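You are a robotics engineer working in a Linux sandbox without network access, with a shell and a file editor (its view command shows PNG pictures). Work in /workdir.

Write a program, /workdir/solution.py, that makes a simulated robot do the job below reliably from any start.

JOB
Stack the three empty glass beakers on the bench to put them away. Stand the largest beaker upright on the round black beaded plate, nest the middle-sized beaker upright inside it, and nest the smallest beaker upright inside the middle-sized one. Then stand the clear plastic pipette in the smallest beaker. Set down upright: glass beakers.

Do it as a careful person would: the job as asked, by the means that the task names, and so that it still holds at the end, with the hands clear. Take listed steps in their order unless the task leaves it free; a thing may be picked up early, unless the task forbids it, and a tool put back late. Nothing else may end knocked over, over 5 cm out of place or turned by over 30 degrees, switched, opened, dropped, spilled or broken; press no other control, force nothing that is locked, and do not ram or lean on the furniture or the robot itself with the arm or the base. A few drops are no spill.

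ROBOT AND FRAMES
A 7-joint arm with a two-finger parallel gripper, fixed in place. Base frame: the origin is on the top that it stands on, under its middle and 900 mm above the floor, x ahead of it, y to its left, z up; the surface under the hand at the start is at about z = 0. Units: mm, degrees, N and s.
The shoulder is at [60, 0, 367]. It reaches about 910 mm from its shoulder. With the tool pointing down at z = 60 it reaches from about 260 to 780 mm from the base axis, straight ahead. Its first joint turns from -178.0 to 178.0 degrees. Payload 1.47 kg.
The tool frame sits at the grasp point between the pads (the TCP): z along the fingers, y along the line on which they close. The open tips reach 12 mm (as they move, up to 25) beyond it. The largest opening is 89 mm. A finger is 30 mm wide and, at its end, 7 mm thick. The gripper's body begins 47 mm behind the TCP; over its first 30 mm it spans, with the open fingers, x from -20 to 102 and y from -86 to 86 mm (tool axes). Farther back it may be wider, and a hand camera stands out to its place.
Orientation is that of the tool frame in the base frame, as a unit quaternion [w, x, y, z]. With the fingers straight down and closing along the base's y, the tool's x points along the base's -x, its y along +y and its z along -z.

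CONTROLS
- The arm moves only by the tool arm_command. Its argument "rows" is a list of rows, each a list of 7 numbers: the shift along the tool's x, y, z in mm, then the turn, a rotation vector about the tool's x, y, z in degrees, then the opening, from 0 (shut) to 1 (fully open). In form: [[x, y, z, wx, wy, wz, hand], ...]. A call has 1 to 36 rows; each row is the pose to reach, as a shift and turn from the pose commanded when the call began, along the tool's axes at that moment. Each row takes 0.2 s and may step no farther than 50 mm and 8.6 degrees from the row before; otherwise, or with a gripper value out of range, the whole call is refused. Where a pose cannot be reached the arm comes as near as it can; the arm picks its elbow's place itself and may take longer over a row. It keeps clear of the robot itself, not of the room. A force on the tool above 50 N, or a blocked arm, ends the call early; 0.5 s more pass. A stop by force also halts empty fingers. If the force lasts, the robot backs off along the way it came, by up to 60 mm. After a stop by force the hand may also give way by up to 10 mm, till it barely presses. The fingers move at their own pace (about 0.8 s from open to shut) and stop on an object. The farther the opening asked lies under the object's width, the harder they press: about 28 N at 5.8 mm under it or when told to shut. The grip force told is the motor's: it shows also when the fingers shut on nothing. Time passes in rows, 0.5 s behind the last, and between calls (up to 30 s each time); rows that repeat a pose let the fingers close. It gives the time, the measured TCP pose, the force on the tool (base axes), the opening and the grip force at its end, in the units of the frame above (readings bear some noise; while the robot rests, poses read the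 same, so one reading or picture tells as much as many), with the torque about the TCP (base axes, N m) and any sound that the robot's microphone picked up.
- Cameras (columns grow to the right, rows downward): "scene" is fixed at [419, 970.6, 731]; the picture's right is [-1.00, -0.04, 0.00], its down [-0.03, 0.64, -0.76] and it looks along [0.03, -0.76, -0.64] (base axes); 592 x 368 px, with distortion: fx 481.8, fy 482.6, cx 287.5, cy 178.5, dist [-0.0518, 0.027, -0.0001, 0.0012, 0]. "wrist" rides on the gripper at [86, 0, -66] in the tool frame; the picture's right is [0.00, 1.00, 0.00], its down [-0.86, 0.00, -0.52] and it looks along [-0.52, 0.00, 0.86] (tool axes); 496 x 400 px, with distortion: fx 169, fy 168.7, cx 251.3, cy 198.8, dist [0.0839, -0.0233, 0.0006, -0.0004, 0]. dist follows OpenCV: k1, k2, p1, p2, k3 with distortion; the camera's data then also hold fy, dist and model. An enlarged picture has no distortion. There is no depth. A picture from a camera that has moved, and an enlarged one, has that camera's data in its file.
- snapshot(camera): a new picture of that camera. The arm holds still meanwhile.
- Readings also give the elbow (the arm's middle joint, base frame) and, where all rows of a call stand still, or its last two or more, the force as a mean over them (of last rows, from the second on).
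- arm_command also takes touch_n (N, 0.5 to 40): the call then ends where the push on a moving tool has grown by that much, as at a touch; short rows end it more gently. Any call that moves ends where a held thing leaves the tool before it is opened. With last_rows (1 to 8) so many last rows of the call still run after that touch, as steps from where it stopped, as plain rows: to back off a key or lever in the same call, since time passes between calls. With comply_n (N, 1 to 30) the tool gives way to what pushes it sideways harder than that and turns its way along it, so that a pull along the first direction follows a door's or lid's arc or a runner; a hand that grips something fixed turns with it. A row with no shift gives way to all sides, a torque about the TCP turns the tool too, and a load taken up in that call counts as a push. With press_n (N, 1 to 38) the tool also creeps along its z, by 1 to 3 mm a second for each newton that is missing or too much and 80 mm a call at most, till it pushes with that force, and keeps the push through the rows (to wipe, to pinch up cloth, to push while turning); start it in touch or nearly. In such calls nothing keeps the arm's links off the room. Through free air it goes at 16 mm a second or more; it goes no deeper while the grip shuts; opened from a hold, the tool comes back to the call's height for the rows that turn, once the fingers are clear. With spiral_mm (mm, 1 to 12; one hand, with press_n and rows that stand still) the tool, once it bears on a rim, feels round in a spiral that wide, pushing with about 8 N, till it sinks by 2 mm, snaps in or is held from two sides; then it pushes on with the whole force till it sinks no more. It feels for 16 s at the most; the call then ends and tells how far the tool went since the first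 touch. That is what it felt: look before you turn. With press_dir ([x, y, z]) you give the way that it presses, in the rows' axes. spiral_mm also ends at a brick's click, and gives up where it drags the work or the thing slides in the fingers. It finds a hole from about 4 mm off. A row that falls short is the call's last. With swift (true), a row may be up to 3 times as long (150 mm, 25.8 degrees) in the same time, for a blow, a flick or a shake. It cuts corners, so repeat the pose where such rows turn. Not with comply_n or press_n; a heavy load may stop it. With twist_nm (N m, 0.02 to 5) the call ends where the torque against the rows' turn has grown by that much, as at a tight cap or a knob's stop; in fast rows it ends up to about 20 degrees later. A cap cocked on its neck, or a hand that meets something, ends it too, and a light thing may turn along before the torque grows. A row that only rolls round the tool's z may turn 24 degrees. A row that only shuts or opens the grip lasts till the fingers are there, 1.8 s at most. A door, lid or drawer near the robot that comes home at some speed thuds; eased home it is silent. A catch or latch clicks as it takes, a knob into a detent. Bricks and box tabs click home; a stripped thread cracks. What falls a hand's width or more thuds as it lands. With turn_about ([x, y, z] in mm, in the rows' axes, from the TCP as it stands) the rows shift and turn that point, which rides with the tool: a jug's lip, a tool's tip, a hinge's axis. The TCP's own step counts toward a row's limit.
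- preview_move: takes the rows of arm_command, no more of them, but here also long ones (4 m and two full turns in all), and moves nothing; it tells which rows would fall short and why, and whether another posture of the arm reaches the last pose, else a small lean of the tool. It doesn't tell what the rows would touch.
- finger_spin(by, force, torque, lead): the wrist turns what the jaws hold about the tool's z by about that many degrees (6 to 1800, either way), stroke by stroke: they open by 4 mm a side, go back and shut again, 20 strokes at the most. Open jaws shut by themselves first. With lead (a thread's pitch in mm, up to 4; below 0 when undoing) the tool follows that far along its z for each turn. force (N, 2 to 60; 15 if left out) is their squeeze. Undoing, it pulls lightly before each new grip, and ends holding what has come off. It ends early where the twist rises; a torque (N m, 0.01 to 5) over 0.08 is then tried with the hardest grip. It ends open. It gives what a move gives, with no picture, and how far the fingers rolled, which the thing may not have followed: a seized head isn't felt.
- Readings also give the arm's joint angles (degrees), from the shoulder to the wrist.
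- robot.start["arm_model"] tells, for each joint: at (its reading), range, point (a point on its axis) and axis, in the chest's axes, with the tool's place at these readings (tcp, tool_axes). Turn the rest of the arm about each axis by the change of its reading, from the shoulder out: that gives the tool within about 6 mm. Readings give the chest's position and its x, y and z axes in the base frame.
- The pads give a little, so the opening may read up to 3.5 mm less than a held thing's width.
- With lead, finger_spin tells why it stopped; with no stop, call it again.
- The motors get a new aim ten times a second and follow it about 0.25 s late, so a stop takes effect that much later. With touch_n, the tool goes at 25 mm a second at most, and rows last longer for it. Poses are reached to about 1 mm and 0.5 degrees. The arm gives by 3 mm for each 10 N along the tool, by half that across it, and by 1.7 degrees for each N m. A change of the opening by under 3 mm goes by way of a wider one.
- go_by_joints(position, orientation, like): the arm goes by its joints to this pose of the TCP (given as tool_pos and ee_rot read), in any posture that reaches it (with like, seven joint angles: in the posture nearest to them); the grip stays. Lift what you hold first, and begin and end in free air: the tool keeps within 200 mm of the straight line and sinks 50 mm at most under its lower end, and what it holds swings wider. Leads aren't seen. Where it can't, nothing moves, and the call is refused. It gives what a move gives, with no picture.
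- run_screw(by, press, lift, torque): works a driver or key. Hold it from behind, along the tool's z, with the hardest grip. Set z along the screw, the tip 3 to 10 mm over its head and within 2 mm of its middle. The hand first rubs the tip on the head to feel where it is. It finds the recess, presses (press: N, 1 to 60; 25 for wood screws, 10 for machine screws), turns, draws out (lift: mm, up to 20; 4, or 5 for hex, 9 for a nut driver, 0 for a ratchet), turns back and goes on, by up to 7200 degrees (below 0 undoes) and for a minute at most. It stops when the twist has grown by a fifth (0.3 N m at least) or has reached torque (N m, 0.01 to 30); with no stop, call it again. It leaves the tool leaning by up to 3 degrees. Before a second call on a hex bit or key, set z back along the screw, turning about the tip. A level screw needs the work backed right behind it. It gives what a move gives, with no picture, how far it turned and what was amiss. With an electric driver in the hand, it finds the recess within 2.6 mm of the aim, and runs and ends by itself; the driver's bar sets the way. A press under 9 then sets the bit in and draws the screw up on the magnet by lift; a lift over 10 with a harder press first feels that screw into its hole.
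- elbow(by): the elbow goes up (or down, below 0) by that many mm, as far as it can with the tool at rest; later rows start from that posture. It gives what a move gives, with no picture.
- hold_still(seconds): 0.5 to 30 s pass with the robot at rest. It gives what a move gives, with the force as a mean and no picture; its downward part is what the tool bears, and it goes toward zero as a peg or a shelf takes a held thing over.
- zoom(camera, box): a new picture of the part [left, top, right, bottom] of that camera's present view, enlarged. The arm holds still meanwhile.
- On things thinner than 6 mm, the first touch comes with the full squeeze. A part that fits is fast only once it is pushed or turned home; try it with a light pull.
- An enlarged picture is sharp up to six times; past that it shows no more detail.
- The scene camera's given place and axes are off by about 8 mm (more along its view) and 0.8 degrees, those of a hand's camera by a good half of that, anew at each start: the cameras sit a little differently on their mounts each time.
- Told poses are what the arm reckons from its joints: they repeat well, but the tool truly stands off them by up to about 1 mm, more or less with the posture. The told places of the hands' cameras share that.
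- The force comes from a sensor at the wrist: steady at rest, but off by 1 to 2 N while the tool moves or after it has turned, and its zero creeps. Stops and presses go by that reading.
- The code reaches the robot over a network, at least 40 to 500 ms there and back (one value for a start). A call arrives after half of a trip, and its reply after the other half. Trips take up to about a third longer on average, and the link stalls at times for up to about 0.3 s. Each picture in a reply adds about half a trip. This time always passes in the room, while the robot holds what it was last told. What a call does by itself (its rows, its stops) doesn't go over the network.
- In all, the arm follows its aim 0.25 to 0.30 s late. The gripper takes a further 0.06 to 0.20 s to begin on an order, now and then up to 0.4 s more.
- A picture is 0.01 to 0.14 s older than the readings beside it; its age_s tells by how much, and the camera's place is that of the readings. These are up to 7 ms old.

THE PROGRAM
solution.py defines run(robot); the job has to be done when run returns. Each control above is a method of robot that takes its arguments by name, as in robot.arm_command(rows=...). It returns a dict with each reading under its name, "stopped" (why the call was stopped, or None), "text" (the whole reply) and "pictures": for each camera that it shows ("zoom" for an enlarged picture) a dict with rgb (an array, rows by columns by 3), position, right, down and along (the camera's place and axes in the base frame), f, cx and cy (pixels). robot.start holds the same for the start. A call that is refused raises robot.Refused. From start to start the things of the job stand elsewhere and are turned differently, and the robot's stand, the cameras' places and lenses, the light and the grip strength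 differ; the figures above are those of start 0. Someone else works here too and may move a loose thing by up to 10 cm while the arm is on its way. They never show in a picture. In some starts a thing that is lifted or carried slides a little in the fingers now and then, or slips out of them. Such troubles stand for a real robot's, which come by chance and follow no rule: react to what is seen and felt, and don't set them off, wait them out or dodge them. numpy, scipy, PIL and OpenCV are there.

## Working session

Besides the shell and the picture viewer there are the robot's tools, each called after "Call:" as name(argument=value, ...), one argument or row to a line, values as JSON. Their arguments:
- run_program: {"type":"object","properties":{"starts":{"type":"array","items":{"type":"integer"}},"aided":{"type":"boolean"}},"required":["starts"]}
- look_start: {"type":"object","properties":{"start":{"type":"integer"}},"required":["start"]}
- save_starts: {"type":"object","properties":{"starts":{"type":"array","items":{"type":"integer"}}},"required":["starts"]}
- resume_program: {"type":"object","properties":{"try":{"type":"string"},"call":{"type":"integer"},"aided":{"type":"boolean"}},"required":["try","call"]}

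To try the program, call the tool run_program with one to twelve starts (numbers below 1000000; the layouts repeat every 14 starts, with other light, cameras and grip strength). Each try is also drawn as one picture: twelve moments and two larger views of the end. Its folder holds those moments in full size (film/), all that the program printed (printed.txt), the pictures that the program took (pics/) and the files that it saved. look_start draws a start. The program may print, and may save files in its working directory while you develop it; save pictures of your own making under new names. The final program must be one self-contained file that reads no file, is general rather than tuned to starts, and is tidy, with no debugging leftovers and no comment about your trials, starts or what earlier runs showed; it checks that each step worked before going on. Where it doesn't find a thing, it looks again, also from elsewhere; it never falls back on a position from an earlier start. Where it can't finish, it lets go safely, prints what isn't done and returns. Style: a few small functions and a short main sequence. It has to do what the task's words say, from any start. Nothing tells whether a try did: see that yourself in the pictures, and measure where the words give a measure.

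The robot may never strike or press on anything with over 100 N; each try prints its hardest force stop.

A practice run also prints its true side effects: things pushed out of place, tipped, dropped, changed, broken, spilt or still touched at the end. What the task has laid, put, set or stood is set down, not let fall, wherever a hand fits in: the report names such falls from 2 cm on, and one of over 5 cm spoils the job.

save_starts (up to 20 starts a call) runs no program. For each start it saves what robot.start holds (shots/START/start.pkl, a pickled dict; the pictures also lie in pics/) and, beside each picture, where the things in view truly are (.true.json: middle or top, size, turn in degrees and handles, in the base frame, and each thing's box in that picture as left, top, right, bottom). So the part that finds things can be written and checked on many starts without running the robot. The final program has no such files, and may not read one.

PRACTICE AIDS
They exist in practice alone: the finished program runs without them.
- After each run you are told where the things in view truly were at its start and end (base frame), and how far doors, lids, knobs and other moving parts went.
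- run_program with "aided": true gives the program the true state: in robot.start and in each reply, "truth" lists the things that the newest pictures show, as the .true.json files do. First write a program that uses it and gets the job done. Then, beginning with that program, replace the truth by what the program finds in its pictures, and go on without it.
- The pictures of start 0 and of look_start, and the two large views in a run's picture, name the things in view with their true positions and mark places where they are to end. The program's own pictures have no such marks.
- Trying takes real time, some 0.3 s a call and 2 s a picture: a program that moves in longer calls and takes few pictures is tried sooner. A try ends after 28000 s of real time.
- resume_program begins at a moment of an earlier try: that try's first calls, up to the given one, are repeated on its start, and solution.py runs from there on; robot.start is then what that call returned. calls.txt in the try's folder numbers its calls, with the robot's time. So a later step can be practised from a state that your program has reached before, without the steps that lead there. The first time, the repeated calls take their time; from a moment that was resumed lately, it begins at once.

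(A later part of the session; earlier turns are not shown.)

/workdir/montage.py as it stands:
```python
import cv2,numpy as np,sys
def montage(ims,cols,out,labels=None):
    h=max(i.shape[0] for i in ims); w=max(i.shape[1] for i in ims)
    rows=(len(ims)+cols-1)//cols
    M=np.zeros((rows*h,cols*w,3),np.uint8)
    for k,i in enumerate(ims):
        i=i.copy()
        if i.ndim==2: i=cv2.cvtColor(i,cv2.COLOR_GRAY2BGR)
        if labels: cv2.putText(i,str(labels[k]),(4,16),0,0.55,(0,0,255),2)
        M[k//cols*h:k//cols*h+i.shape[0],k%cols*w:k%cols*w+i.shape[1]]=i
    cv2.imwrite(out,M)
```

```bash
cd /workdir && cat src/e_job.py src/z_dev.py; cat pm.py hv.py
```

```text
# ---------------------------------------------------------------- the steps of the job

def grasp(bench, thing, offset, rot, slack, hold):
    """Close in on a thing, looking again at each stage as it may get moved; grip it and lift it."""
    arm = bench.arm
    arm.grip(slack)
    top, entry = way_in(thing.spot + offset, rot)[:2]
    arm.swing(top, rot)
    arm.move(entry, rot)
    for stage in (2, 3, 3):
        if not bench.sight(thing):
            raise Setback(f'the {thing.name} has been moved')
        point = way_in(thing.spot + offset, rot)[stage]
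        if arm.move(point, rot, touch=5) and np.linalg.norm(point - arm.pos) > 3:
            raise Setback(f'the hand met something on its way to the {thing.name}')
    goal = thing.spot + offset
    arm.move(goal, rot, touch=4)
    if arm.pos[2] > goal[2] + 8:
        raise Setback(f'the fingers did not get down to the {thing.name}')
    arm.take_hold(thing, hold)
    over, _, entry = way_in(arm.pos, rot)[3:0:-1]
    arm.move(over, step=8)
    arm.move(entry if abs(facing_and_lean(rot)[1]) > 5 else over + 20 * UP, step=20)


def take_from_outside(bench, beaker):
    """A far beaker is gripped with the hand leaning and, if need be, by the ends of the fingers."""
    out, slack = heading(beaker.spot), min(OPEN, 2 * beaker.radius + 20)
    options = [((beaker.height - 18) * UP, tool_frame(out + yaw, lean), abs(yaw) / 15 + lean / 8)
               for yaw in range(-75, 76, 15) for lean in (0, 15, 25, 35, 45, 55)]
    options += [((beaker.height - 15) * UP - short * toward(out), tool_frame(out, 53), 30 + short)
                for short in (4, 8, 12, 16)]
    offset, rot, _ = bench.plan(beaker.spot, options, slack, beaker)
    if rot is None:
        raise Setback(f'the {beaker.name} is out of reach')
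    grasp(bench, beaker, offset, rot, slack, 2 * beaker.radius - 10)


def take_from_within(bench, beaker):
    """Where the hand cannot come straight down on the beaker, it is first put in a better place."""
    for least_room in (10, 0):
        options = [((beaker.height + 2) * UP, tool_frame(heading(beaker.spot) + yaw), abs(yaw) / 25)
                   for yaw in range(-100, 101, 25)]
        offset, rot, room = bench.plan(beaker.spot, options, beaker.spread, beaker)
        if room >= least_room:
            return grasp(bench, beaker, offset, rot, 0, beaker.spread)
        take_from_outside(bench, beaker)
        put_aside(bench)
        bench.find(beaker)
    raise Setback(f'the {beaker.name} cannot be reached from above')


def plan_place(bench, spot, point, lean, *spared):
    """The offset and tool frame that bring a point of the load to a spot, with the hand across the arm."""
    arm = bench.arm
    now = wrap(facing_and_lean(arm.rot)[0] - heading(arm.pos))
    frames = {yaw: tool_frame(heading(spot) + yaw, lean) for yaw in (-95, -70, -45, 45, 70, 95)}
    options = [(-rot.apply(point), rot, abs(yaw - now) / 20) for yaw, rot in frames.items() if abs(yaw - now) < 140]
    offset, rot, _ = bench.plan(spot, options, arm.slack, arm.load, *spared)
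    if rot is None:
        raise Setback(f'the {arm.load.name} cannot be brought to its place')
    return offset, rot


def put_aside(bench):
    """Set the load down on a free part of the bench, as it was picked up."""
    arm, thing = bench.arm, bench.arm.load
    spot, (facing, lean) = bench.free_spot(thing), facing_and_lean(arm.origin[1])
    offset, rot = plan_place(bench, spot, arm.in_hand(thing.spot), lean)
    bench.carry(spot + offset + 30 * UP, rot)
    arm.move(spot + offset - 8 * UP, rot, touch=3)
    thing.spot, thing.turn = spot, thing.turn + facing_and_lean(rot)[0] - facing
    arm.let_go()
    arm.withdraw()


def line_up(bench, base, offset, rot):
    """Bring the hand to base.spot + offset, following the base if it gets moved."""
    arm = bench.arm
    for _ in range(3):
        bench.carry(base.spot + offset + 45 * UP, rot)
        if bench.sight(base):
            arm.move(base.spot + offset, rot, step=20)
            if bench.sight(base):
                return
        arm.move(at_height(arm.pos, max(HIGH, arm.pos[2])), step=25)
        if not bench.glance(base):
            break
    raise Setback(f'the {base.name} is not where it was')


def nest(bench, beaker, stack):
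    """Stand a beaker on or in the last thing of the stack."""
    arm, base = bench.arm, stack[-1]
    bench.find(beaker)
    (take_from_within if beaker.spread else take_from_outside)(bench, beaker)
    offset, rot = plan_place(bench, base.spot, arm.in_hand(beaker.spot), facing_and_lean(arm.origin[1])[1], *stack)
    brim = max(thing.spot[2] + thing.height for thing in stack) - base.spot[2]
    line_up(bench, base, offset + (brim + 20) * UP, rot)
    for nudge in (0, *(2 * toward(angle) for angle in (0, 180, 90, 270))):
        foot = base.spot + offset + nudge
        arm.move(foot + (brim + 8) * UP, rot, step=15)
        arm.move(foot + (base.floor - 8) * UP, rot, touch=3)
        if arm.pos[2] - foot[2] < min(base.height - 4, 35):
            beaker.spot = base.spot + base.floor * UP
            arm.let_go()
            return arm.withdraw()
    raise Setback(f'the {beaker.name} catches on the {base.name}')


def is_nested(bench, beaker, base):
    bench.hover(base.spot)
    if not (bench.glance(base) and bench.sight(beaker, base.spot + base.floor * UP)):
        return False
    return apart(beaker.spot, base.spot) < 9


def take_pipette(bench, pipette):
    """Grip the bulb with the hand leaning toward the tip, so that it can be stood up by a small turn."""
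    bench.find(pipette)
    options = [(59 * toward(pipette.turn) + 27 * UP, tool_frame(pipette.turn + 180 + yaw, 30), abs(yaw))
               for yaw in (0, -8, 8, -16, 16)]
    offset, rot, _ = bench.plan(pipette.spot, options, 28, pipette)
    if rot is None:
        raise Setback(f'the {pipette.name} is out of reach')
    grasp(bench, pipette, offset, rot, 28, 0)


def pipette_in_hand(bench, pipette):
    """The pipette's tip and the way it points, in the tool frame: it may have swivelled in the fingers."""
    arm = bench.arm
    pivot = arm.pos + arm.rot.apply(arm.in_hand(pipette.spot + 55 * toward(pipette.turn) + 6 * UP) * [1, 0, 1])
    planes = [arm.rot * Rotation.from_euler('y', 148 + tilt, degrees=True) for tilt in np.arange(-24, 25, 2)]
    score, middle, plane = bench.sight_tilted(pipette, [(pivot - p.apply([55, 0, 0]), p) for p in planes], 4)
    if score < 0.1:
        raise Setback(f'the {pipette.name} is askew in the hand')
    way = plane.apply([-1, 0, 0])
    return arm.rot.inv().apply([middle + pipette.radius * way - arm.pos, way])


def stand(bench, pipette, stack):
    """Slide the pipette into the last beaker, tip first, at the slant at which it will rest."""
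    arm, base = bench.arm, stack[-1]
    take_pipette(bench, pipette)
    tip = arm.in_hand(pipette.spot - pipette.radius * toward(pipette.turn))
    offset, rot = plan_place(bench, base.spot, tip, -33, *stack)
    facing = facing_and_lean(rot)[0]
    bench.carry(base.spot + offset + 60 * toward(facing) + 110 * UP, rot)
    tip, way = pipette_in_hand(bench, pipette)
    rot = tool_frame(facing, 26 - np.degrees(np.arctan2(way[0], way[2])))
    offset = -rot.apply(tip) - 6 * toward(facing)
    line_up(bench, base, offset + 100 * UP, rot)
    mouth, foot = base.spot + offset + 50 * UP, base.spot + offset + 20 * toward(facing) + 7 * UP
    for point in (mouth, foot):
        arm.move(point, rot, touch=3)
    if arm.pos[2] > foot[2] + 15:
        raise Setback(f'the {pipette.name} catches on the beakers')
    arm.let_go()
    arm.move(arm.pos - rot.apply(60 * UP), step=12)
    arm.withdraw()


def is_standing(bench, pipette, base):
    bench.hover(base.spot)
    if not bench.glance(base):
        return False
    poses = [(base.spot + 73 * UP + 16 * toward(side), Rotation.from_euler('ZY', [side, -63], degrees=True))
             for side in range(0, 360, 15)]
    return bench.sight_tilted(pipette, poses, 8)[0] > 0.0


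def recover(bench):
    """After a setback: put down what is in the hand and get clear."""
    arm = bench.arm
    if arm.load:
        arm.move(arm.pos + 30 * UP, step=15)
        put_aside(bench)
    else:
        arm.withdraw()


def achieve(bench, step, check, thing, stack):
    """Do a step, and again if need be, until a look shows that it has worked."""
    for _ in range(6):
        try:
            recover(bench)
            step(bench, thing, stack)
            if check(bench, thing, stack[-1]):
                return True
        except (Setback, bench.arm.robot.Refused) as trouble:
            print(f'Setback: {trouble}.')
    return False


def first_heading(robot, plate):
    """The direction of the plate, roughly, from the pictures at hand."""
    views = [View(picture) for picture in robot.start['pictures'].values()]
    fits = [next(matches([view], plate, plate.level * UP, 900, 5, plate.turns)) for view in views]
    return heading(max(fits, key=lambda fit: fit[0])[1])


def run(robot):
    plate = Plate('plate', 62.5, 21)
    large = Beaker('large beaker', 36.2, 95, floor=4)
    middle = Beaker('middle-sized beaker', 27.2, 73, floor=5, spread=20)
    small = Beaker('small beaker', 23.2, 60, floor=4, spread=12)
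    pipette = Pipette('pipette', 78, 13)
    things = [plate, large, middle, small, pipette]
    bench = Bench(Arm(robot), things)
    bench.survey(first_heading(robot, plate))
    bench.find(plate)
    for k, thing in enumerate(things[1:], 1):
        step, check = (stand, is_standing) if thing is pipette else (nest, is_nested)
        if not achieve(bench, step, check, thing, things[:k]):
            print('Not done:', ', '.join(f'the {left.name}' for left in things[k:]))
            break
    else:
        print('The beakers are nested on the plate and the pipette stands in the smallest.')
    recover(bench)

# ================= dev logging =================
import builtins, time, pickle, traceback, functools
_log=open('log.txt','w'); _G={'t':{},'clock':0,'n':0,'pic':0,'views':[]}
_N={'large beaker':'large glass beaker','middle-sized beaker':'glass beaker','small beaker':'small glass beaker','plate':'beaded black coaster','pipette':'short plastic pipette'}
def print(*a): builtins.print(f"[{_G['clock']:.0f} c{_G['n']} p{_G['pic']}]",*a,file=_log,flush=True)
def _r(x,n=0): return np.round(x,n).tolist() if n else np.round(x).astype(int).tolist()
class _Proxy:
    def __init__(s,r): s._r=r; s.start=r.start; s.Refused=r.Refused; s._see(r.start)
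    def _see(s,rep):
        for t in rep.get('truth') or []: _G['t'][t['name']]=dict(t,at=_G['n'])
        _G['clock']=rep.get('clock',_G['clock']); _G['pic']+=len(rep.get('pictures') or {})
    def __getattr__(s,k):
        def f(**kw):
            _G['n']+=1
            try: rep=getattr(s._r,k)(**kw)
            except s.Refused as e: print('REFUSED',k,str(e)[:150]); raise
            s._see(rep)
            snd=[l for l in rep['text'].split('\n') if 'sound' in l.lower() or 'heard' in l.lower()]
            if rep.get('stopped') or snd: print('  stop',k,(rep.get('stopped') or '')[:70],snd,rep.get('tool_pos'),rep.get('wrist_force'),'w',rep.get('width'))
            _G['rep']=rep if 'tool_pos' in rep else _G.get('rep')
            return rep
        return f
def _tr(thing):
    t=_G['t'].get(_N[thing.name]); return '' if t is None else f"truth{'' if t['at']==_G['n'] else '(old)'} {_r(t['centre'])} tilt {t['tilt']} yaw {t['yaw']}"
_m=matches
def matches(views,thing,middle,reach,cell,turns,plane=LEVEL):
    for k,f in enumerate(_m(views,thing,middle,reach,cell,turns,plane)):
        if plane is LEVEL and k<2: print('   ','fine' if cell==thing.cell else 'coarse',thing.name[:5],f'{f[0]:.2f}',_r(f[1],1),round(float(f[2])),_tr(thing) if k==0 else '','cam',_r(views[0].eye[2]))
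        yield f
def _wrap(o,name,show):
    f=getattr(o,name) if o else globals()[name]
    def g(*a,**k):
        t=time.time(); r=f(*a,**k); print(name,show(r,*a),f'{time.time()-t:.0f}s'); return r
    setattr(o,name,g) if o else globals().__setitem__(name,g)
_wrap(Bench,'plan',lambda r,b,o,*a:None if r[0] is None else f'yaw {wrap(facing_and_lean(r[1])[0]-heading(o)):.0f} lean {facing_and_lean(r[1])[1]:.0f} room {r[2]:.0f} r {apart(o,SHOULDER):.0f} off {_r(r[0])}')
_wrap(Bench,'free_spot',lambda r,*a:_r(r))
_wrap(Bench,'carry',lambda r,b,*a:(_r(b.arm.pos),_r(_G['rep']['joint angles']),b.arm.width))
_wrap(Bench,'sight_tilted',lambda r,b,t,*a:(round(float(r[0]),2),_r(r[1]),_r(r[2].as_euler('ZYX',degrees=True)),_tr(t)))
_wrap(Arm,'take_hold',lambda r,a,*x:(_r(a.pos,1),a.width,_r(_G['rep']['joint angles'])))
_wrap(Arm,'let_go',lambda r,a,*x:(_r(a.pos,1),a.width))
_wrap(None,'calibrate',lambda r,*a:_r(r,1))
_wrap(None,'first_heading',lambda r,*a:_r(r))
_wrap(None,'pipette_in_hand',lambda r,*a:(_r(r[0]),_r(r[1],2)))
for _k in ('is_nested','is_standing'): _wrap(None,_k,lambda r,*a:r)
def _dump(r,b,*a):
    enc=lambda v:dict(v.__dict__,rgb=cv2.imencode('.png',v.rgb)[1],free=cv2.imencode('.png',v.free)[1])
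    pickle.dump(dict(wide=[enc(v) for v in b.wide],T=_G['t'],clutter=b.clutter,top=b.top,room=b.elbow_room,things=[(t.name,t.spot,t.turn) for t in b.things]),open('survey.pkl','wb')); return len(b.clutter)
_wrap(Bench,'survey',_dump)
_run=run
def run(robot):
    t=time.time()
    try: _run(_Proxy(robot))
    except Exception: print(traceback.format_exc())
    print('END real',round(time.time()-t))
import sys,glob,cv2
from montage import montage
ims=[];lab=[]
for k in sys.argv[1:]:
    if not k.isdigit(): f=sorted(glob.glob(f'runs/{k}/pics/*.png')); d=k; continue
    x=f[int(k)-1]; im=cv2.imread(x); s=400/max(im.shape[:2]); ims.append(cv2.resize(im,None,fx=s,fy=s,interpolation=cv2.INTER_AREA)); lab.append(d+' p'+k)
montage(ims,4,'v/a.png',lab)
import sys,pickle,cv2,numpy as np
from montage import montage
ims=[]
for d in sys.argv[1:]:
    X=pickle.load(open(d+'/survey.pkl','rb')); C=X['clutter']; hm=np.zeros(X['top'].shape)
    np.maximum.at(hm,((C[:,1]+1080)//6,(C[:,0]+1080)//6),C[:,2]+6)
    im=cv2.applyColorMap(np.uint8(hm),cv2.COLORMAP_TURBO); im[hm==0]=(X['top'][...,None]*80+(X['room']>0)[...,None]*40)[hm==0]
    for n,s,t in X['things']: cv2.circle(im,tuple(((s[:2]+1080)/6).astype(int)),5,(255,255,255),1)
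    for v in X['wide']: cv2.circle(im,tuple(((v['eye'][:2]+1080)/6).astype(int)),1,(255,0,255),-1)
    ims.append(cv2.resize(im[::-1,150:],None,fx=2.4,fy=2.4,interpolation=0)[80:-80])
if len(ims)<3: ims+=[np.vstack([cv2.imdecode(v['rgb'],1)[...,::-1] for v in X['wide'][k:k+2]]) for k in (0,2,4)]
montage(ims,3,'v/b.png')
```

```bash
cd /workdir && ls runs; cut -c1-190 runs/011_start11/log.txt | head -120
```

```text
002_start4
003_start4
004_start4
005_start0
005_start9
006_start1
006_start2
006_start3
006_start5
006_start6
006_start7
006_start8
006_start9
007_start4
008_start15
008_start16
008_start23
008_start24
009_start17
009_start21
009_start22
009_start26
009_start37
009_start38
010_start0
010_start8
011_start0
011_start10
011_start11
011_start9
[0 c0 p2]     coarse plate 0.94 [450.0, -60.0, 11.0] 0 truth [432, -75, 11] tilt 0 yaw 83.0 cam 709
[0 c0 p2]     coarse plate 0.93 [425.0, -85.0, 11.0] 0 truth [432, -75, 11] tilt 0 yaw 83.0 cam 470
[0 c0 p2] first_heading -9 0s
[85 c72 p41] calibrate [1.2, 3.5, -9.3, -0.3, 0.3, 0.1] 26s
[85 c72 p41]     coarse plate 0.75 [435.5, -75.0, 11.0] 0 truth [432, -75, 11] tilt 0 yaw 83.0 cam 421
[85 c72 p41]     coarse plate 0.31 [75.8, 43.8, 11.0] 0  cam 421
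[85 c72 p41]     coarse large 0.31 [774.0, -15.0, 94.0] 90 truth [773, -14, 48] tilt 0 yaw 160.0 cam 421
[85 c72 p41]     coarse large 0.17 [69.2, 1.9, 94.0] -90  cam 421
[85 c72 p41]     coarse middl 0.40 [818.6, -272.4, 72.0] -45 truth [818, -273, 37] tilt 0 yaw -43.0 cam 421
[85 c72 p41]     coarse middl 0.17 [577.0, 60.3, 72.0] 135  cam 421
[85 c72 p41]     coarse small 0.31 [574.1, 61.3, 59.0] -45 truth [574, 60, 30] tilt 0 yaw -16.0 cam 421
[85 c72 p41]     coarse small 0.19 [943.3, 121.7, 59.0] 45  cam 421
[85 c72 p41]     coarse pipet 0.52 [186.0, -159.5, 5.0] -3 truth [183, -160, 5] tilt 88 yaw 87.0 cam 421
[85 c72 p41]     coarse pipet 0.36 [132.5, -155.5, 5.0] 177  cam 421
[85 c72 p41] survey 24165 129s
[120 c76 p42]     fine plate 0.81 [432.5, -75.0, 11.0] 0 truth [432, -75, 11] tilt 0 yaw 83.0 cam 376
[126 c79 p43]     fine large 0.65 [773.7, -14.1, 94.0] 165 truth [773, -14, 48] tilt 0 yaw 160.0 cam 409
[126 c79 p43] plan yaw 15 lean 15 room 30 r 714 off [0, 0, 77] 1s
[135 c84 p44]     fine large 0.60 [773.7, -13.8, 94.0] 150 truth [773, -14, 48] tilt 0 yaw 160.0 cam 313
[143 c87 p45]     fine large 0.56 [773.7, -13.8, 94.0] 165 truth [773, -14, 48] tilt 0 yaw 160.0 cam 242
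[149 c90 p46]     fine large 0.47 [773.1, -13.8, 94.0] 165 truth [773, -14, 48] tilt 0 yaw 160.0 cam 198
[156 c93 p46] take_hold ([772.8, -14.1, 77.5], 70.8, [-3, 58, 2, 76, 5, 32, -20]) 1s
[161 c95 p46] plan yaw 45 lean 15 room 22 r 380 off [0, 0, 77] 0s
[167 c98 p46] carry ([433, -76, 164], [-16, -2, 3, 154, 32, 21, -76], 70.8) 5s
[168 c100 p47]     fine plate 0.55 [432.5, -75.0, 11.0] 0 truth [432, -75, 11] tilt 0 yaw 83.0 cam 259
[172 c103 p48]     fine plate 0.63 [432.5, -74.0, 11.0] 0 truth [432, -75, 11] tilt 0 yaw 83.0 cam 214
[176 c105 p48]   stop arm_command stopped in row 1: the force on the tool changed by as much as was aske [] [433.0, -74.9, 84.5] [-0.6, -0.1, 0.9] w 70.8
[178 c106 p48] let_go ([432.2, -74.1, 84.7], 88.8) 1s
[188 c113 p49]     fine plate 0.81 [432.5, -75.0, 11.0] 0 truth [432, -75, 11] tilt 0 yaw 83.0 cam 376
[190 c115 p50]     fine large 0.63 [434.0, -73.8, 101.0] -180 truth [433, -74, 55] tilt 0 yaw 179.0 cam 376
[190 c115 p50] is_nested True 5s
[196 c118 p51]     fine middl 0.67 [818.6, -272.7, 72.0] -45 truth [818, -273, 37] tilt 0 yaw -43.0 cam 410
[196 c118 p51] plan None 0s
[196 c118 p51] plan yaw -30 lean 45 room 30 r 806 off [0, 0, 55] 1s
[207 c123 p52]     fine middl 0.67 [818.6, -273.3, 72.0] -45 truth [818, -273, 37] tilt 0 yaw -43.0 cam 281
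[214 c126 p53]     fine middl 0.57 [818.6, -273.0, 72.0] -45 truth [818, -273, 37] tilt 0 yaw -43.0 cam 227
[219 c129 p54]     fine middl 0.63 [818.6, -272.7, 72.0] -45 truth [818, -273, 37] tilt 0 yaw -43.0 cam 196
[226 c132 p54] take_hold ([818.4, -272.3, 55.4], 52.9, [-13, 78, -9, 52, -52, 21, 82]) 2s
[230 c134 p54] free_spot [549, -178, 0] 0s
[230 c134 p54] plan yaw -95 lean 45 room 30 r 520 off [0, 0, 56] 0s
[236 c137 p54] carry ([549, -178, 86], [9, 46, -16, 102, -36, 58, 137], 52.9) 6s
[239 c138 p54]   stop arm_command stopped in row 2: the force on the tool changed by as much as was aske [] [548.9, -177.8, 55.5] [0.0, -0.3, 0.4] w 52.9
[241 c139 p54] let_go ([548.8, -177.5, 55.4], 74.3) 1s
[253 c146 p55]     fine middl 0.61 [548.9, -177.9, 72.0] -111 truth [548, -178, 37] tilt 0 yaw -107.0 cam 376
[253 c146 p55] plan yaw 0 lean -0 room 30 r 520 off [0, 0, 75] 0s
[261 c151 p56]     fine middl 0.60 [548.3, -177.9, 72.0] -111 truth [548, -178, 37] tilt 0 yaw -107.0 cam 296
[268 c154 p57]     fine middl 0.44 [548.6, -177.3, 72.0] -111 truth [548, -178, 37] tilt 0 yaw -107.0 cam 221
[274 c157 p58]     fine middl 0.43 [548.6, -177.6, 72.0] -111 truth [548, -178, 37] tilt 0 yaw -107.0 cam 176
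[280 c160 p58] take_hold ([548.5, -177.8, 75.7], 18.4, [-18, 34, -2, 116, 1, 30, -1]) 1s
[283 c162 p58] plan yaw -45 lean 0 room 1 r 381 off [-1, 1, 75] 0s
[288 c165 p58] carry ([434, -73, 242], [-12, -10, 1, 143, 0, 48, 45], 18.4) 4s
[290 c167 p59]     fine large 0.49 [434.0, -74.1, 101.0] -180 truth [433, -74, 55] tilt 0 yaw 179.0 cam 317
[295 c170 p60]     fine large 0.33 [433.7, -73.8, 101.0] -180 truth [433, -74, 55] tilt 0 yaw 179.0 cam 274
[303 c172 p60]   stop arm_command stopped in row 4: the force on the tool changed by as much as was aske [] [433.9, -73.8, 85.8] [0.2, 0.1, -0.4] w 17.9
[305 c173 p60] let_go ([434.0, -73.6, 86.0], 0.0) 1s
[317 c180 p61]     fine large 0.63 [434.0, -73.8, 101.0] -180 truth [433, -74, 55] tilt 0 yaw 179.0 cam 376
[320 c182 p62]     fine middl 0.35 [434.0, -73.2, 83.0] -141 truth [433, -74, 48] tilt 0 yaw -143.0 cam 376
[320 c182 p62] is_nested True 9s
[327 c185 p63]     fine small 0.72 [574.1, 60.4, 59.0] -15 truth [574, 60, 30] tilt 0 yaw -16.0 cam 376
[327 c185 p63] plan yaw 0 lean -0 room 30 r 518 off [0, 0, 62] 0s
[334 c190 p64]     fine small 0.68 [574.1, 60.1, 59.0] -15 truth [574, 60, 30] tilt 0 yaw -16.0 cam 283
[340 c193 p65]     fine small 0.49 [573.8, 60.4, 59.0] -15 truth [574, 60, 30] tilt 0 yaw -16.0 cam 207
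[345 c196 p66]     fine small 0.41 [573.8, 60.7, 59.0] -15 truth [574, 60, 30] tilt 0 yaw -16.0 cam 163
[351 c199 p66] take_hold ([573.2, 60.6, 61.9], 9.9, [7, 35, 0, 117, -1, 28, 1]) 1s
[354 c201 p66] plan yaw -45 lean -0 room 2 r 381 off [0, 1, 62] 0s
[360 c204 p66] carry ([434, -73, 229], [-1, -8, -10, 144, -2, 45, 47], 10.3) 5s
[362 c206 p67]     fine middl 0.34 [434.0, -73.2, 83.0] -141 truth [433, -74, 48] tilt 0 yaw -143.0 cam 304
[366 c209 p68]     fine middl 0.27 [434.0, -72.9, 83.0] -141 truth [433, -74, 48] tilt 0 yaw -143.0 cam 260
[371 c212 p69]     fine middl 0.40 [434.0, -73.2, 83.0] -141 truth [433, -74, 48] tilt 0 yaw -143.0 cam 375
[377 c215 p69] carry ([434, -72, 228], [-2, -8, -9, 144, -2, 45, 47], 10.3) 3s
[378 c217 p70]     fine middl 0.33 [434.0, -73.2, 83.0] -141 truth [433, -74, 48] tilt 0 yaw -143.0 cam 305
[382 c220 p71]     fine middl 0.27 [433.7, -72.9, 83.0] -141 truth [433, -74, 48] tilt 0 yaw -143.0 cam 260
[387 c223 p72]     fine middl 0.40 [434.3, -73.2, 83.0] -141 truth [433, -74, 48] tilt 0 yaw -143.0 cam 376
[393 c226 p72] carry ([434, -73, 229], [-2, -9, -9, 144, -2, 45, 46], 10.3) 3s
[394 c228 p73]     fine middl 0.32 [433.7, -72.9, 83.0] -141 truth [433, -74, 48] tilt 0 yaw -143.0 cam 305
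[398 c231 p74]     fine middl 0.27 [434.0, -72.9, 83.0] -141 truth [433, -74, 48] tilt 0 yaw -143.0 cam 259
[403 c234 p75]     fine middl 0.40 [434.0, -73.5, 83.0] -141 truth [433, -74, 48] tilt 0 yaw -143.0 cam 376
[403 c234 p75] Setback: the middle-sized beaker is not where it was.
[406 c235 p75] free_spot [580, 0, 0] 0s
[406 c235 p75] plan yaw -45 lean -0 room 30 r 520 off [0, 1, 62] 0s
[415 c238 p75] carry ([581, 2, 91], [4, 32, -3, 116, 3, 32, 43], 10.3) 6s
[417 c239 p75]   stop arm_command stopped in row 2: the force on the tool changed by as much as was aske [] [580.6, 0.4, 61.7] [0.6, 0.0, -0.9] w 9.9
[419 c240 p75] let_go ([580.7, 1.3, 61.7], 0.0) 1s
[429 c247 p76]     fine small 0.66 [579.7, 1.2, 59.0] -67 truth [579, 0, 30] tilt 0 yaw -70.0 cam 376
[429 c247 p76] plan yaw 0 lean -0 room 30 r 520 off [0, 0, 62] 0s
[436 c252 p77]     fine small 0.63 [579.7, 1.2, 59.0] -67 truth [579, 0, 30] tilt 0 yaw -70.0 cam 283
[443 c255 p78]     fine small 0.46 [579.7, 1.2, 59.0] -67 truth [579, 0, 30] tilt 0 yaw -70.0 cam 208
[448 c258 p79]     fine small 0.38 [579.7, 1.2, 59.0] -67 truth [579, 0, 30] tilt 0 yaw -70.0 cam 163
[454 c261 p79] take_hold ([579.6, 0.7, 61.7], 9.9, [0, 36, 0, 116, 0, 28, 0]) 1s
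[457 c263 p79] plan yaw -45 lean -0 room 2 r 381 off [0, 0, 61] 0s
[463 c266 p79] carry ([434, -74, 229], [-4, -8, -7, 144, -1, 45, 46], 10.3) 4s
[465 c268 p80]     fine middl 0.32 [433.7, -73.2, 83.0] -141 truth [433, -74, 48] tilt 0 yaw -143.0 cam 304
[469 c271 p81]     fine middl 0.30 [433.7, -72.9, 83.0] -141 truth [433, -74, 48] tilt 0 yaw -143.0 cam 259
[477 c273 p81]   stop arm_command stopped in row 3: the force on the tool changed by as much as was aske [] [432.6, -73.5, 78.4] [0.1, 0.0, 0.0] w 9.9
[478 c274 p81] let_go ([432.8, -73.4, 78.4], 0.0) 1s
[490 c281 p82]     fine middl 0.30 [433.1, -72.9, 83.0] -141 truth [432, -73, 48] tilt 0 yaw -143.0 cam 376
[493 c283 p83]     fine small 0.28 [435.5, -72.9, 75.0] 128 truth [432, -73, 47] tilt 0 yaw -127.0 cam 376
[493 c283 p83] is_nested True 7s
[493 c284 p83] REFUSED go_by_joints it found no way there; nothing moved
[498 c287 p84]     fine pipet 0.83 [185.4, -159.5, 5.0] -2 truth [183, -160, 5] tilt 88 yaw 87.0 cam 376
[498 c287 p84] plan yaw -130 lean 30 room 15 r 203 off [59, -2, 27] 0s
[511 c292 p85]     fine pipet 0.80 [184.8, -159.5, 5.0] -2 truth [183, -160, 5] tilt 88 yaw 87.0 cam 265
[518 c295 p86]     fine pipet 0.81 [184.8, -159.5, 5.0] -2 truth [183, -160, 5] tilt 88 yaw 87.0 cam 201
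[523 c298 p87]     fine pipet 0.82 [185.4, -159.5, 5.0] -2 truth [183, -160, 5] tilt 88 yaw 87.0 cam 162
[528 c300 p87]   stop arm_command stopped in row 1: the force on the tool changed by as much as was aske [] [243.8, -161.4, 29.3] [0.4, 0.4, 0.7] w 28.1
[530 c301 p87] take_hold ([243.6, -161.4, 29.4], 12.0, [-26, 25, -5, 149, -21, 35, 171]) 1s
[534 c303 p87] plan yaw -95 lean -33 room 30 r 382 off [10, 34, 135] 0s
[541 c306 p87] carry ([428, -97, 261], [-11, -6, -20, 138, 34, 62, 55], 12.0) 6s
[542 c308 p88] sight_tilted (0.35, [430, -104, 197], [67, -63, 6], 'truth [427, -102, 196] tilt 25 yaw 143.0') 8s
[542 c308 p88] pipette_in_hand ([108, 1, 90], [0.86, 0.05, 0.5]) 8s
[552 c311 p88] carry ([449, -29, 296], [-7, -11, -14, 138, 36, 61, 65], 12.0) 7s
[554 c313 p89]     fine small 0.22 [434.3, -65.4, 75.0] -37 truth [432, -73, 47] tilt 0 yaw -127.0 cam 308
[558 c316 p90]     fine small 0.21 [434.3, -65.7, 75.0] -37 truth [432, -73, 47] tilt 0 yaw -127.0 cam 313
[560 c318 p91]     coarse small 0.27 [431.5, -48.2, 75.0] 45 truth [432, -73, 47] tilt 0 yaw -127.0 cam 313
[562 c320 p92]     fine small 0.21 [430.6, -49.1, 75.0] 165 truth [432, -73, 47] tilt 0 yaw -127.0 cam 313
[562 c320 p92]     coarse small 0.20 [453.3, -58.1, 75.0] -45  cam 313
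[565 c322 p93]     fine small 0.20 [445.2, -50.6, 75.0] 120 truth [432, -73, 47] tilt 0 yaw -127.0 cam 313
[565 c322 p93] Setback: the small beaker is not where it was.
[568 c323 p93] free_spot [580, 0, 0] 0s
[568 c323 p93] plan yaw -95 lean 30 room 30 r 520 off [5, 58, 29] 0s
```

```bash
cd /workdir && cat aided.py | head -120; cat t13.py; cat montage.py; cat bench.py
```

```text
NAMES={'L':'large glass beaker','M':'glass beaker','S':'small glass beaker','P':'beaded black coaster','T':'short plastic pipette'}
SIZE={'L':(72,95,41,7),'M':(54,73,20,11),'S':(46,60,12,17)}
def run(robot):
    a=Arm(robot); sc=robot.start['pictures']['scene']; T=a.truth
    def see(k,tag=''):
        n=NAMES[k]; old=T.pop(n,None)
        if old is not None:
            pic=robot.snapshot(camera='wrist'); a.take(pic)
            if n not in T: a.take(a.zoom_at('wrist',pic['pictures']['wrist'],old['centre'],50))
            if n not in T: a.take(a.zoom_at('scene',sc,old['centre'],50))
        else:
            for cam,W,H in (('scene',592,368),('wrist',496,400)):
                for i in range(9):
                    if n not in T: a.take(robot.zoom(camera=cam,box=[i%3*W/4,i//3*H/4,i%3*W/4+W/2,i//3*H/4+H/2]))
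        if n not in T: T[n]=old; print('  not seen',k)
        t=T[n]; print(f'  {k} {tag}',a.last['clock'],t['centre'],t['tilt'],'rel',(a.R.inv().apply(t['centre']-a.p)).round(),'w',a.last['width'],a.last['wrist_force'])
        return np.array(t['centre'],float)
    def mv(p,R=None,**kw):
        r=a.move(p,R,**kw)
        if r['stopped'] and 'touch_n' not in kw or 'sound' in r['text'] or 'heard' in r['text']: print('  !!',r['clock'],r['stopped'],[l for l in r['text'].split('\n') if 'sound' in l or 'heard' in l])
        return r
    h0=head(a.p); d=np.array([np.cos(np.radians(h0)),np.sin(np.radians(h0)),0])
    a.jump(np.array([60,0,350])+d*400,frame(h0,20))
    a.take(robot.snapshot(camera='wrist'))
    for k in NAMES: see(k,'first')
    def rad(c): return np.hypot(c[0]-60,c[1])
    def outside(k,lean):
        D,H=SIZE[k][:2]; c=see(k)
        a.grip(min(OPEN,D+20))
        for i in range(3):
            R=frame(head(c),lean); g=np.array([c[0],c[1],H-22]); z=R.apply([0,0,1])
            mv(g-z*90+[0,0,40],R); c2=see(k,'pre')
            if np.linalg.norm(c2-c)<3: break
            c=c2
        mv(g-z*60); brief('in',mv(g,touch_n=6)); see(k,'at'); brief('close',a.grip(D-10,2))
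        mv(g-z*30+[0,0,10],step=10); see(k,'lift'); mv(g-z*60+[0,0,70],step=20); see(k,'lift2')
        return g[2]
    def put(k,xy,R,z):
        mv([xy[0],xy[1],a.p[2]],R,step=25); see(k,'over'); mv([xy[0],xy[1],z+12],step=20); see(k,'low')
        brief('put',mv([xy[0],xy[1],z-6],touch_n=3)); a.grip(min(OPEN,SIZE[k][0]+20),2); mv(a.p-a.R.apply([0,0,80])+[0,0,20]); mv([a.p[0],a.p[1],220]); see(k,'done')
    c=see('L'); lean=0 if rad(c)<670 else 45
    z=outside('L',lean); P=see('P')
    put('L',P,frame(head(P)+(0 if rad(P)>450 or not lean else 80),lean),z+7)
    for k in 'MS':
        D,H,w,foot=SIZE[k]
        c=see(k)
        if rad(c)>680:
            z=outside(k,45)
            t=T[NAMES['T']]; an=np.radians(t['yaw']-87); u=np.array([np.cos(an),np.sin(an)]); v=np.array([-u[1],u[0]])
            cand=[np.array(t['centre'][:2])+u*x+v*y for x in range(200,440,10) for y in range(-30,200,10)]
            oth=[np.array(T[NAMES[j]]['centre'][:2]) for j in 'PS' if j!=k]
            cand=[q for q in cand if 480<rad(q)<650]
            q=max(cand,key=lambda q:min(np.linalg.norm(q-o) for o in oth))
            put(k,q,frame(head(q),45),z); c=see(k)
        a.grip(0)
        for i in range(3):
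            mv([c[0],c[1],200],frame(head(c)+60)); mv([c[0],c[1],H+45]); c2=see(k,'pre')
            if np.linalg.norm(c2-c)<3: break
            c=c2
        brief('in',mv([c[0],c[1],H+2],touch_n=5)); brief('spread',a.grip(w,2))
        mv([c[0],c[1],H+25],step=10); see(k,'lift'); mv([c[0],c[1],H+125],step=20); see(k,'lift2')
        P=see('L' if k=='M' else 'M')
        mv([P[0],P[1],H+125],frame(head(P)+60),step=25); see(k,'over')
        brief('put',mv([P[0],P[1],H+foot-4],touch_n=3)); see(k,'low'); a.grip(0); mv([P[0],P[1],220]); see(k,'done')
    c=see('T'); a.grip(32)
    for i in range(3):
        t=T[NAMES['T']]; an=t['yaw']-90; u=np.array([np.cos(np.radians(an)),np.sin(np.radians(an)),0])
        R=frame(an+180,30); g=c+u*52; g[2]=31; z=R.apply([0,0,1]); g=g-z*15; g[2]=31
        if i==0:
            roll=(head(g)-(an+180)+180)%360-180
            mv([a.p[0],a.p[1],280]); a.jump(g+[0,0,200],R,roll); print(a.last['joint angles'])
        mv(g+[0,0,60],R); c2=see('T','pre')
        if np.linalg.norm(c2-c)<3: break
        c=c2
    brief('down',mv(g-[0,0,3],touch_n=4)); brief('close',a.grip(0,2)); a.zoom_at('scene',sc,g,40)
    mv(g+[0,0,40],step=10); see('T','lift'); mv(g+[0,0,250]); see('T','lift2')
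    tip=R.inv().apply(c-u*78-g); S=see('S')
    R2=frame(head(S)+90*np.sign(-roll),-32); uu=frame(head(S)+90*np.sign(-roll)).apply([1,0,0])
    mv(np.array([S[0],S[1],150])-R2.apply(tip),R2); print(a.last['joint angles']); see('T','over')
    ax=R2.apply(R.inv().apply(-u)); end=np.array([S[0],S[1],24])+uu*14
    mv(np.array([S[0],S[1],90])-uu*12-R2.apply(tip)); a.zoom_at('scene',sc,S+[0,0,70],70)
    brief('put',mv(end-R2.apply(tip),touch_n=3)); see('T','low'); a.zoom_at('scene',sc,S+[0,0,70],70)
    a.grip(30,2); mv(a.p-a.R.apply([0,0,80]),step=15); see('T','done'); a.zoom_at('scene',sc,S+[0,0,70],70)
exec(open('src/a_head.py').read()+open('src/b_see.py').read())
import pickle,sys,bench as B
from montage import montage
SPAN,VOXEL=1080,6
def views(d,key='wide'):
    X=pickle.load(open(d+'/survey.pkl','rb')); V=[]
    for e in X[key]:
        v=View.__new__(View); v.__dict__.update(e); v.rgb=cv2.imdecode(e['rgb'],1); v.free=cv2.imdecode(e['free'],0); V.append(v)
    return X,V
def hull(V,need):
    tints=[np.uint8(np.clip(200*warmth(v.rgb)+60,0,255)) for v in V]
    limit=cv2.threshold(np.concatenate([t.ravel() for t in tints]),0,1,cv2.THRESH_OTSU)[0]
    woods=[cv2.medianBlur(np.uint8(t>limit),5) for t in tints]
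    L=[v.flatten(w,0*UP,SPAN,VOXEL) for v,w in zip(V,woods)]
    cl=sum(a*b for a,b in L); bare=cv2.erode(np.uint8(cl>0),np.ones((3,3)))
    marks=[]
    for v,w in zip(V,woods):
        yy,xx=np.indices(w.shape); g=v.on_bench(np.c_[xx.ravel(),yy.ravel()]); i=np.clip(np.round((g[:,:2]+SPAN)/VOXEL),0,360).astype(int)
        w=cv2.erode(w,np.ones((3,3)))
        marks.append(np.float32(np.where(w,-100.,1.*bare[i[:,1],i[:,0]].reshape(w.shape))))
    hs=np.arange(0,240,VOXEL)
    votes=np.array([sum(np.multiply(*v.flatten(m,z*UP,SPAN,VOXEL)) for v,m in zip(V,marks)) for z in hs])
    return votes>need-0.5,bare
def show(occ,bare,s):
    hm=(occ*np.arange(1,len(occ)+1)[:,None,None]).max(0)*VOXEL
    im=cv2.applyColorMap(np.uint8(hm),cv2.COLORMAP_TURBO); im[hm==0]=(bare[...,None]*80)[hm==0]
    o,ang=B.bench(s); M=np.c_[B.rot(ang)*2/VOXEL,(o+B.rot(ang)@[-150,-480]+SPAN)/VOXEL]
    im=cv2.warpAffine(im,M,(470,400),flags=cv2.WARP_INVERSE_MAP)
    P=lambda a,b:(int((a+150)/2),int((b+480)/2))
    cv2.circle(im,P(547,-250),27,(255,255,255),1); cv2.line(im,P(547,-250),P(547,-145),(255,255,255),1)
    return im[::-1]
if __name__=='__main__':
  ims=[]
  for d,s in (('runs/010_start0',0),('runs/010_start8',8)):
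    X,V=views(d)
    for need in (1,2,3): ims.append(show(*hull(V,need),s))
  montage(ims,3,'v/a.png')
import cv2,numpy as np,sys
def montage(ims,cols,out,labels=None):
    h=max(i.shape[0] for i in ims); w=max(i.shape[1] for i in ims)
    rows=(len(ims)+cols-1)//cols
    M=np.zeros((rows*h,cols*w,3),np.uint8)
    for k,i in enumerate(ims):
        i=i.copy()
        if i.ndim==2: i=cv2.cvtColor(i,cv2.COLOR_GRAY2BGR)
        if labels: cv2.putText(i,str(labels[k]),(4,16),0,0.55,(0,0,255),2)
        M[k//cols*h:k//cols*h+i.shape[0],k%cols*w:k%cols*w+i.shape[1]]=i
    cv2.imwrite(out,M)
import json,numpy as np
def truth(s):
    T={}
    for c in ('wrist','scene'):
        for t in json.load(open(f'/workdir/shots/{s%14}/pics/000_{c}.true.json'))['things']: T[t['name']]=t
    return T
def bench(s):
    T=truth(s)
    if s%14==9: o=np.array([143.,-216.]); ang=-45-45+45
    if 'short plastic pipette' in T:
        p=T['short plastic pipette']; o=np.array(p['centre'][:2]); ang=p['yaw']-87
    else:
        b=T['magnetic stir bar']; ang=b['yaw']+70
        R=rot(ang); o=np.array(b['centre'][:2])-R@np.array([165,-31])
    return o,ang
def rot(a): a=np.radians(a); return np.array([[np.cos(a),-np.sin(a)],[np.sin(a),np.cos(a)]])
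if __name__=='__main__':
  for s in range(14):
    o,ang=bench(s); T=truth(s); R=rot(ang)
    f=lambda p:tuple(int(round(x)) for x in R.T@(np.array(p[:2])-o))
    print(s,ang,o.round(),'shoulder',f([60,0]),*[(n[:5],f(T[n]['centre']),int(np.hypot(T[n]['centre'][0]-60,T[n]['centre'][1]))) for n in ('beaded black coaster','large glass beaker','glass beaker','small glass beaker')])
  o,ang=bench(4);R=rot(ang)
  for n,p in dict(rod=[682,449],disp=[841,262],pump=[826,278],scale=[658,106],stir=[438,-42],bar=[416,147]).items(): print(n,R.T@(np.array(p)-o))
```

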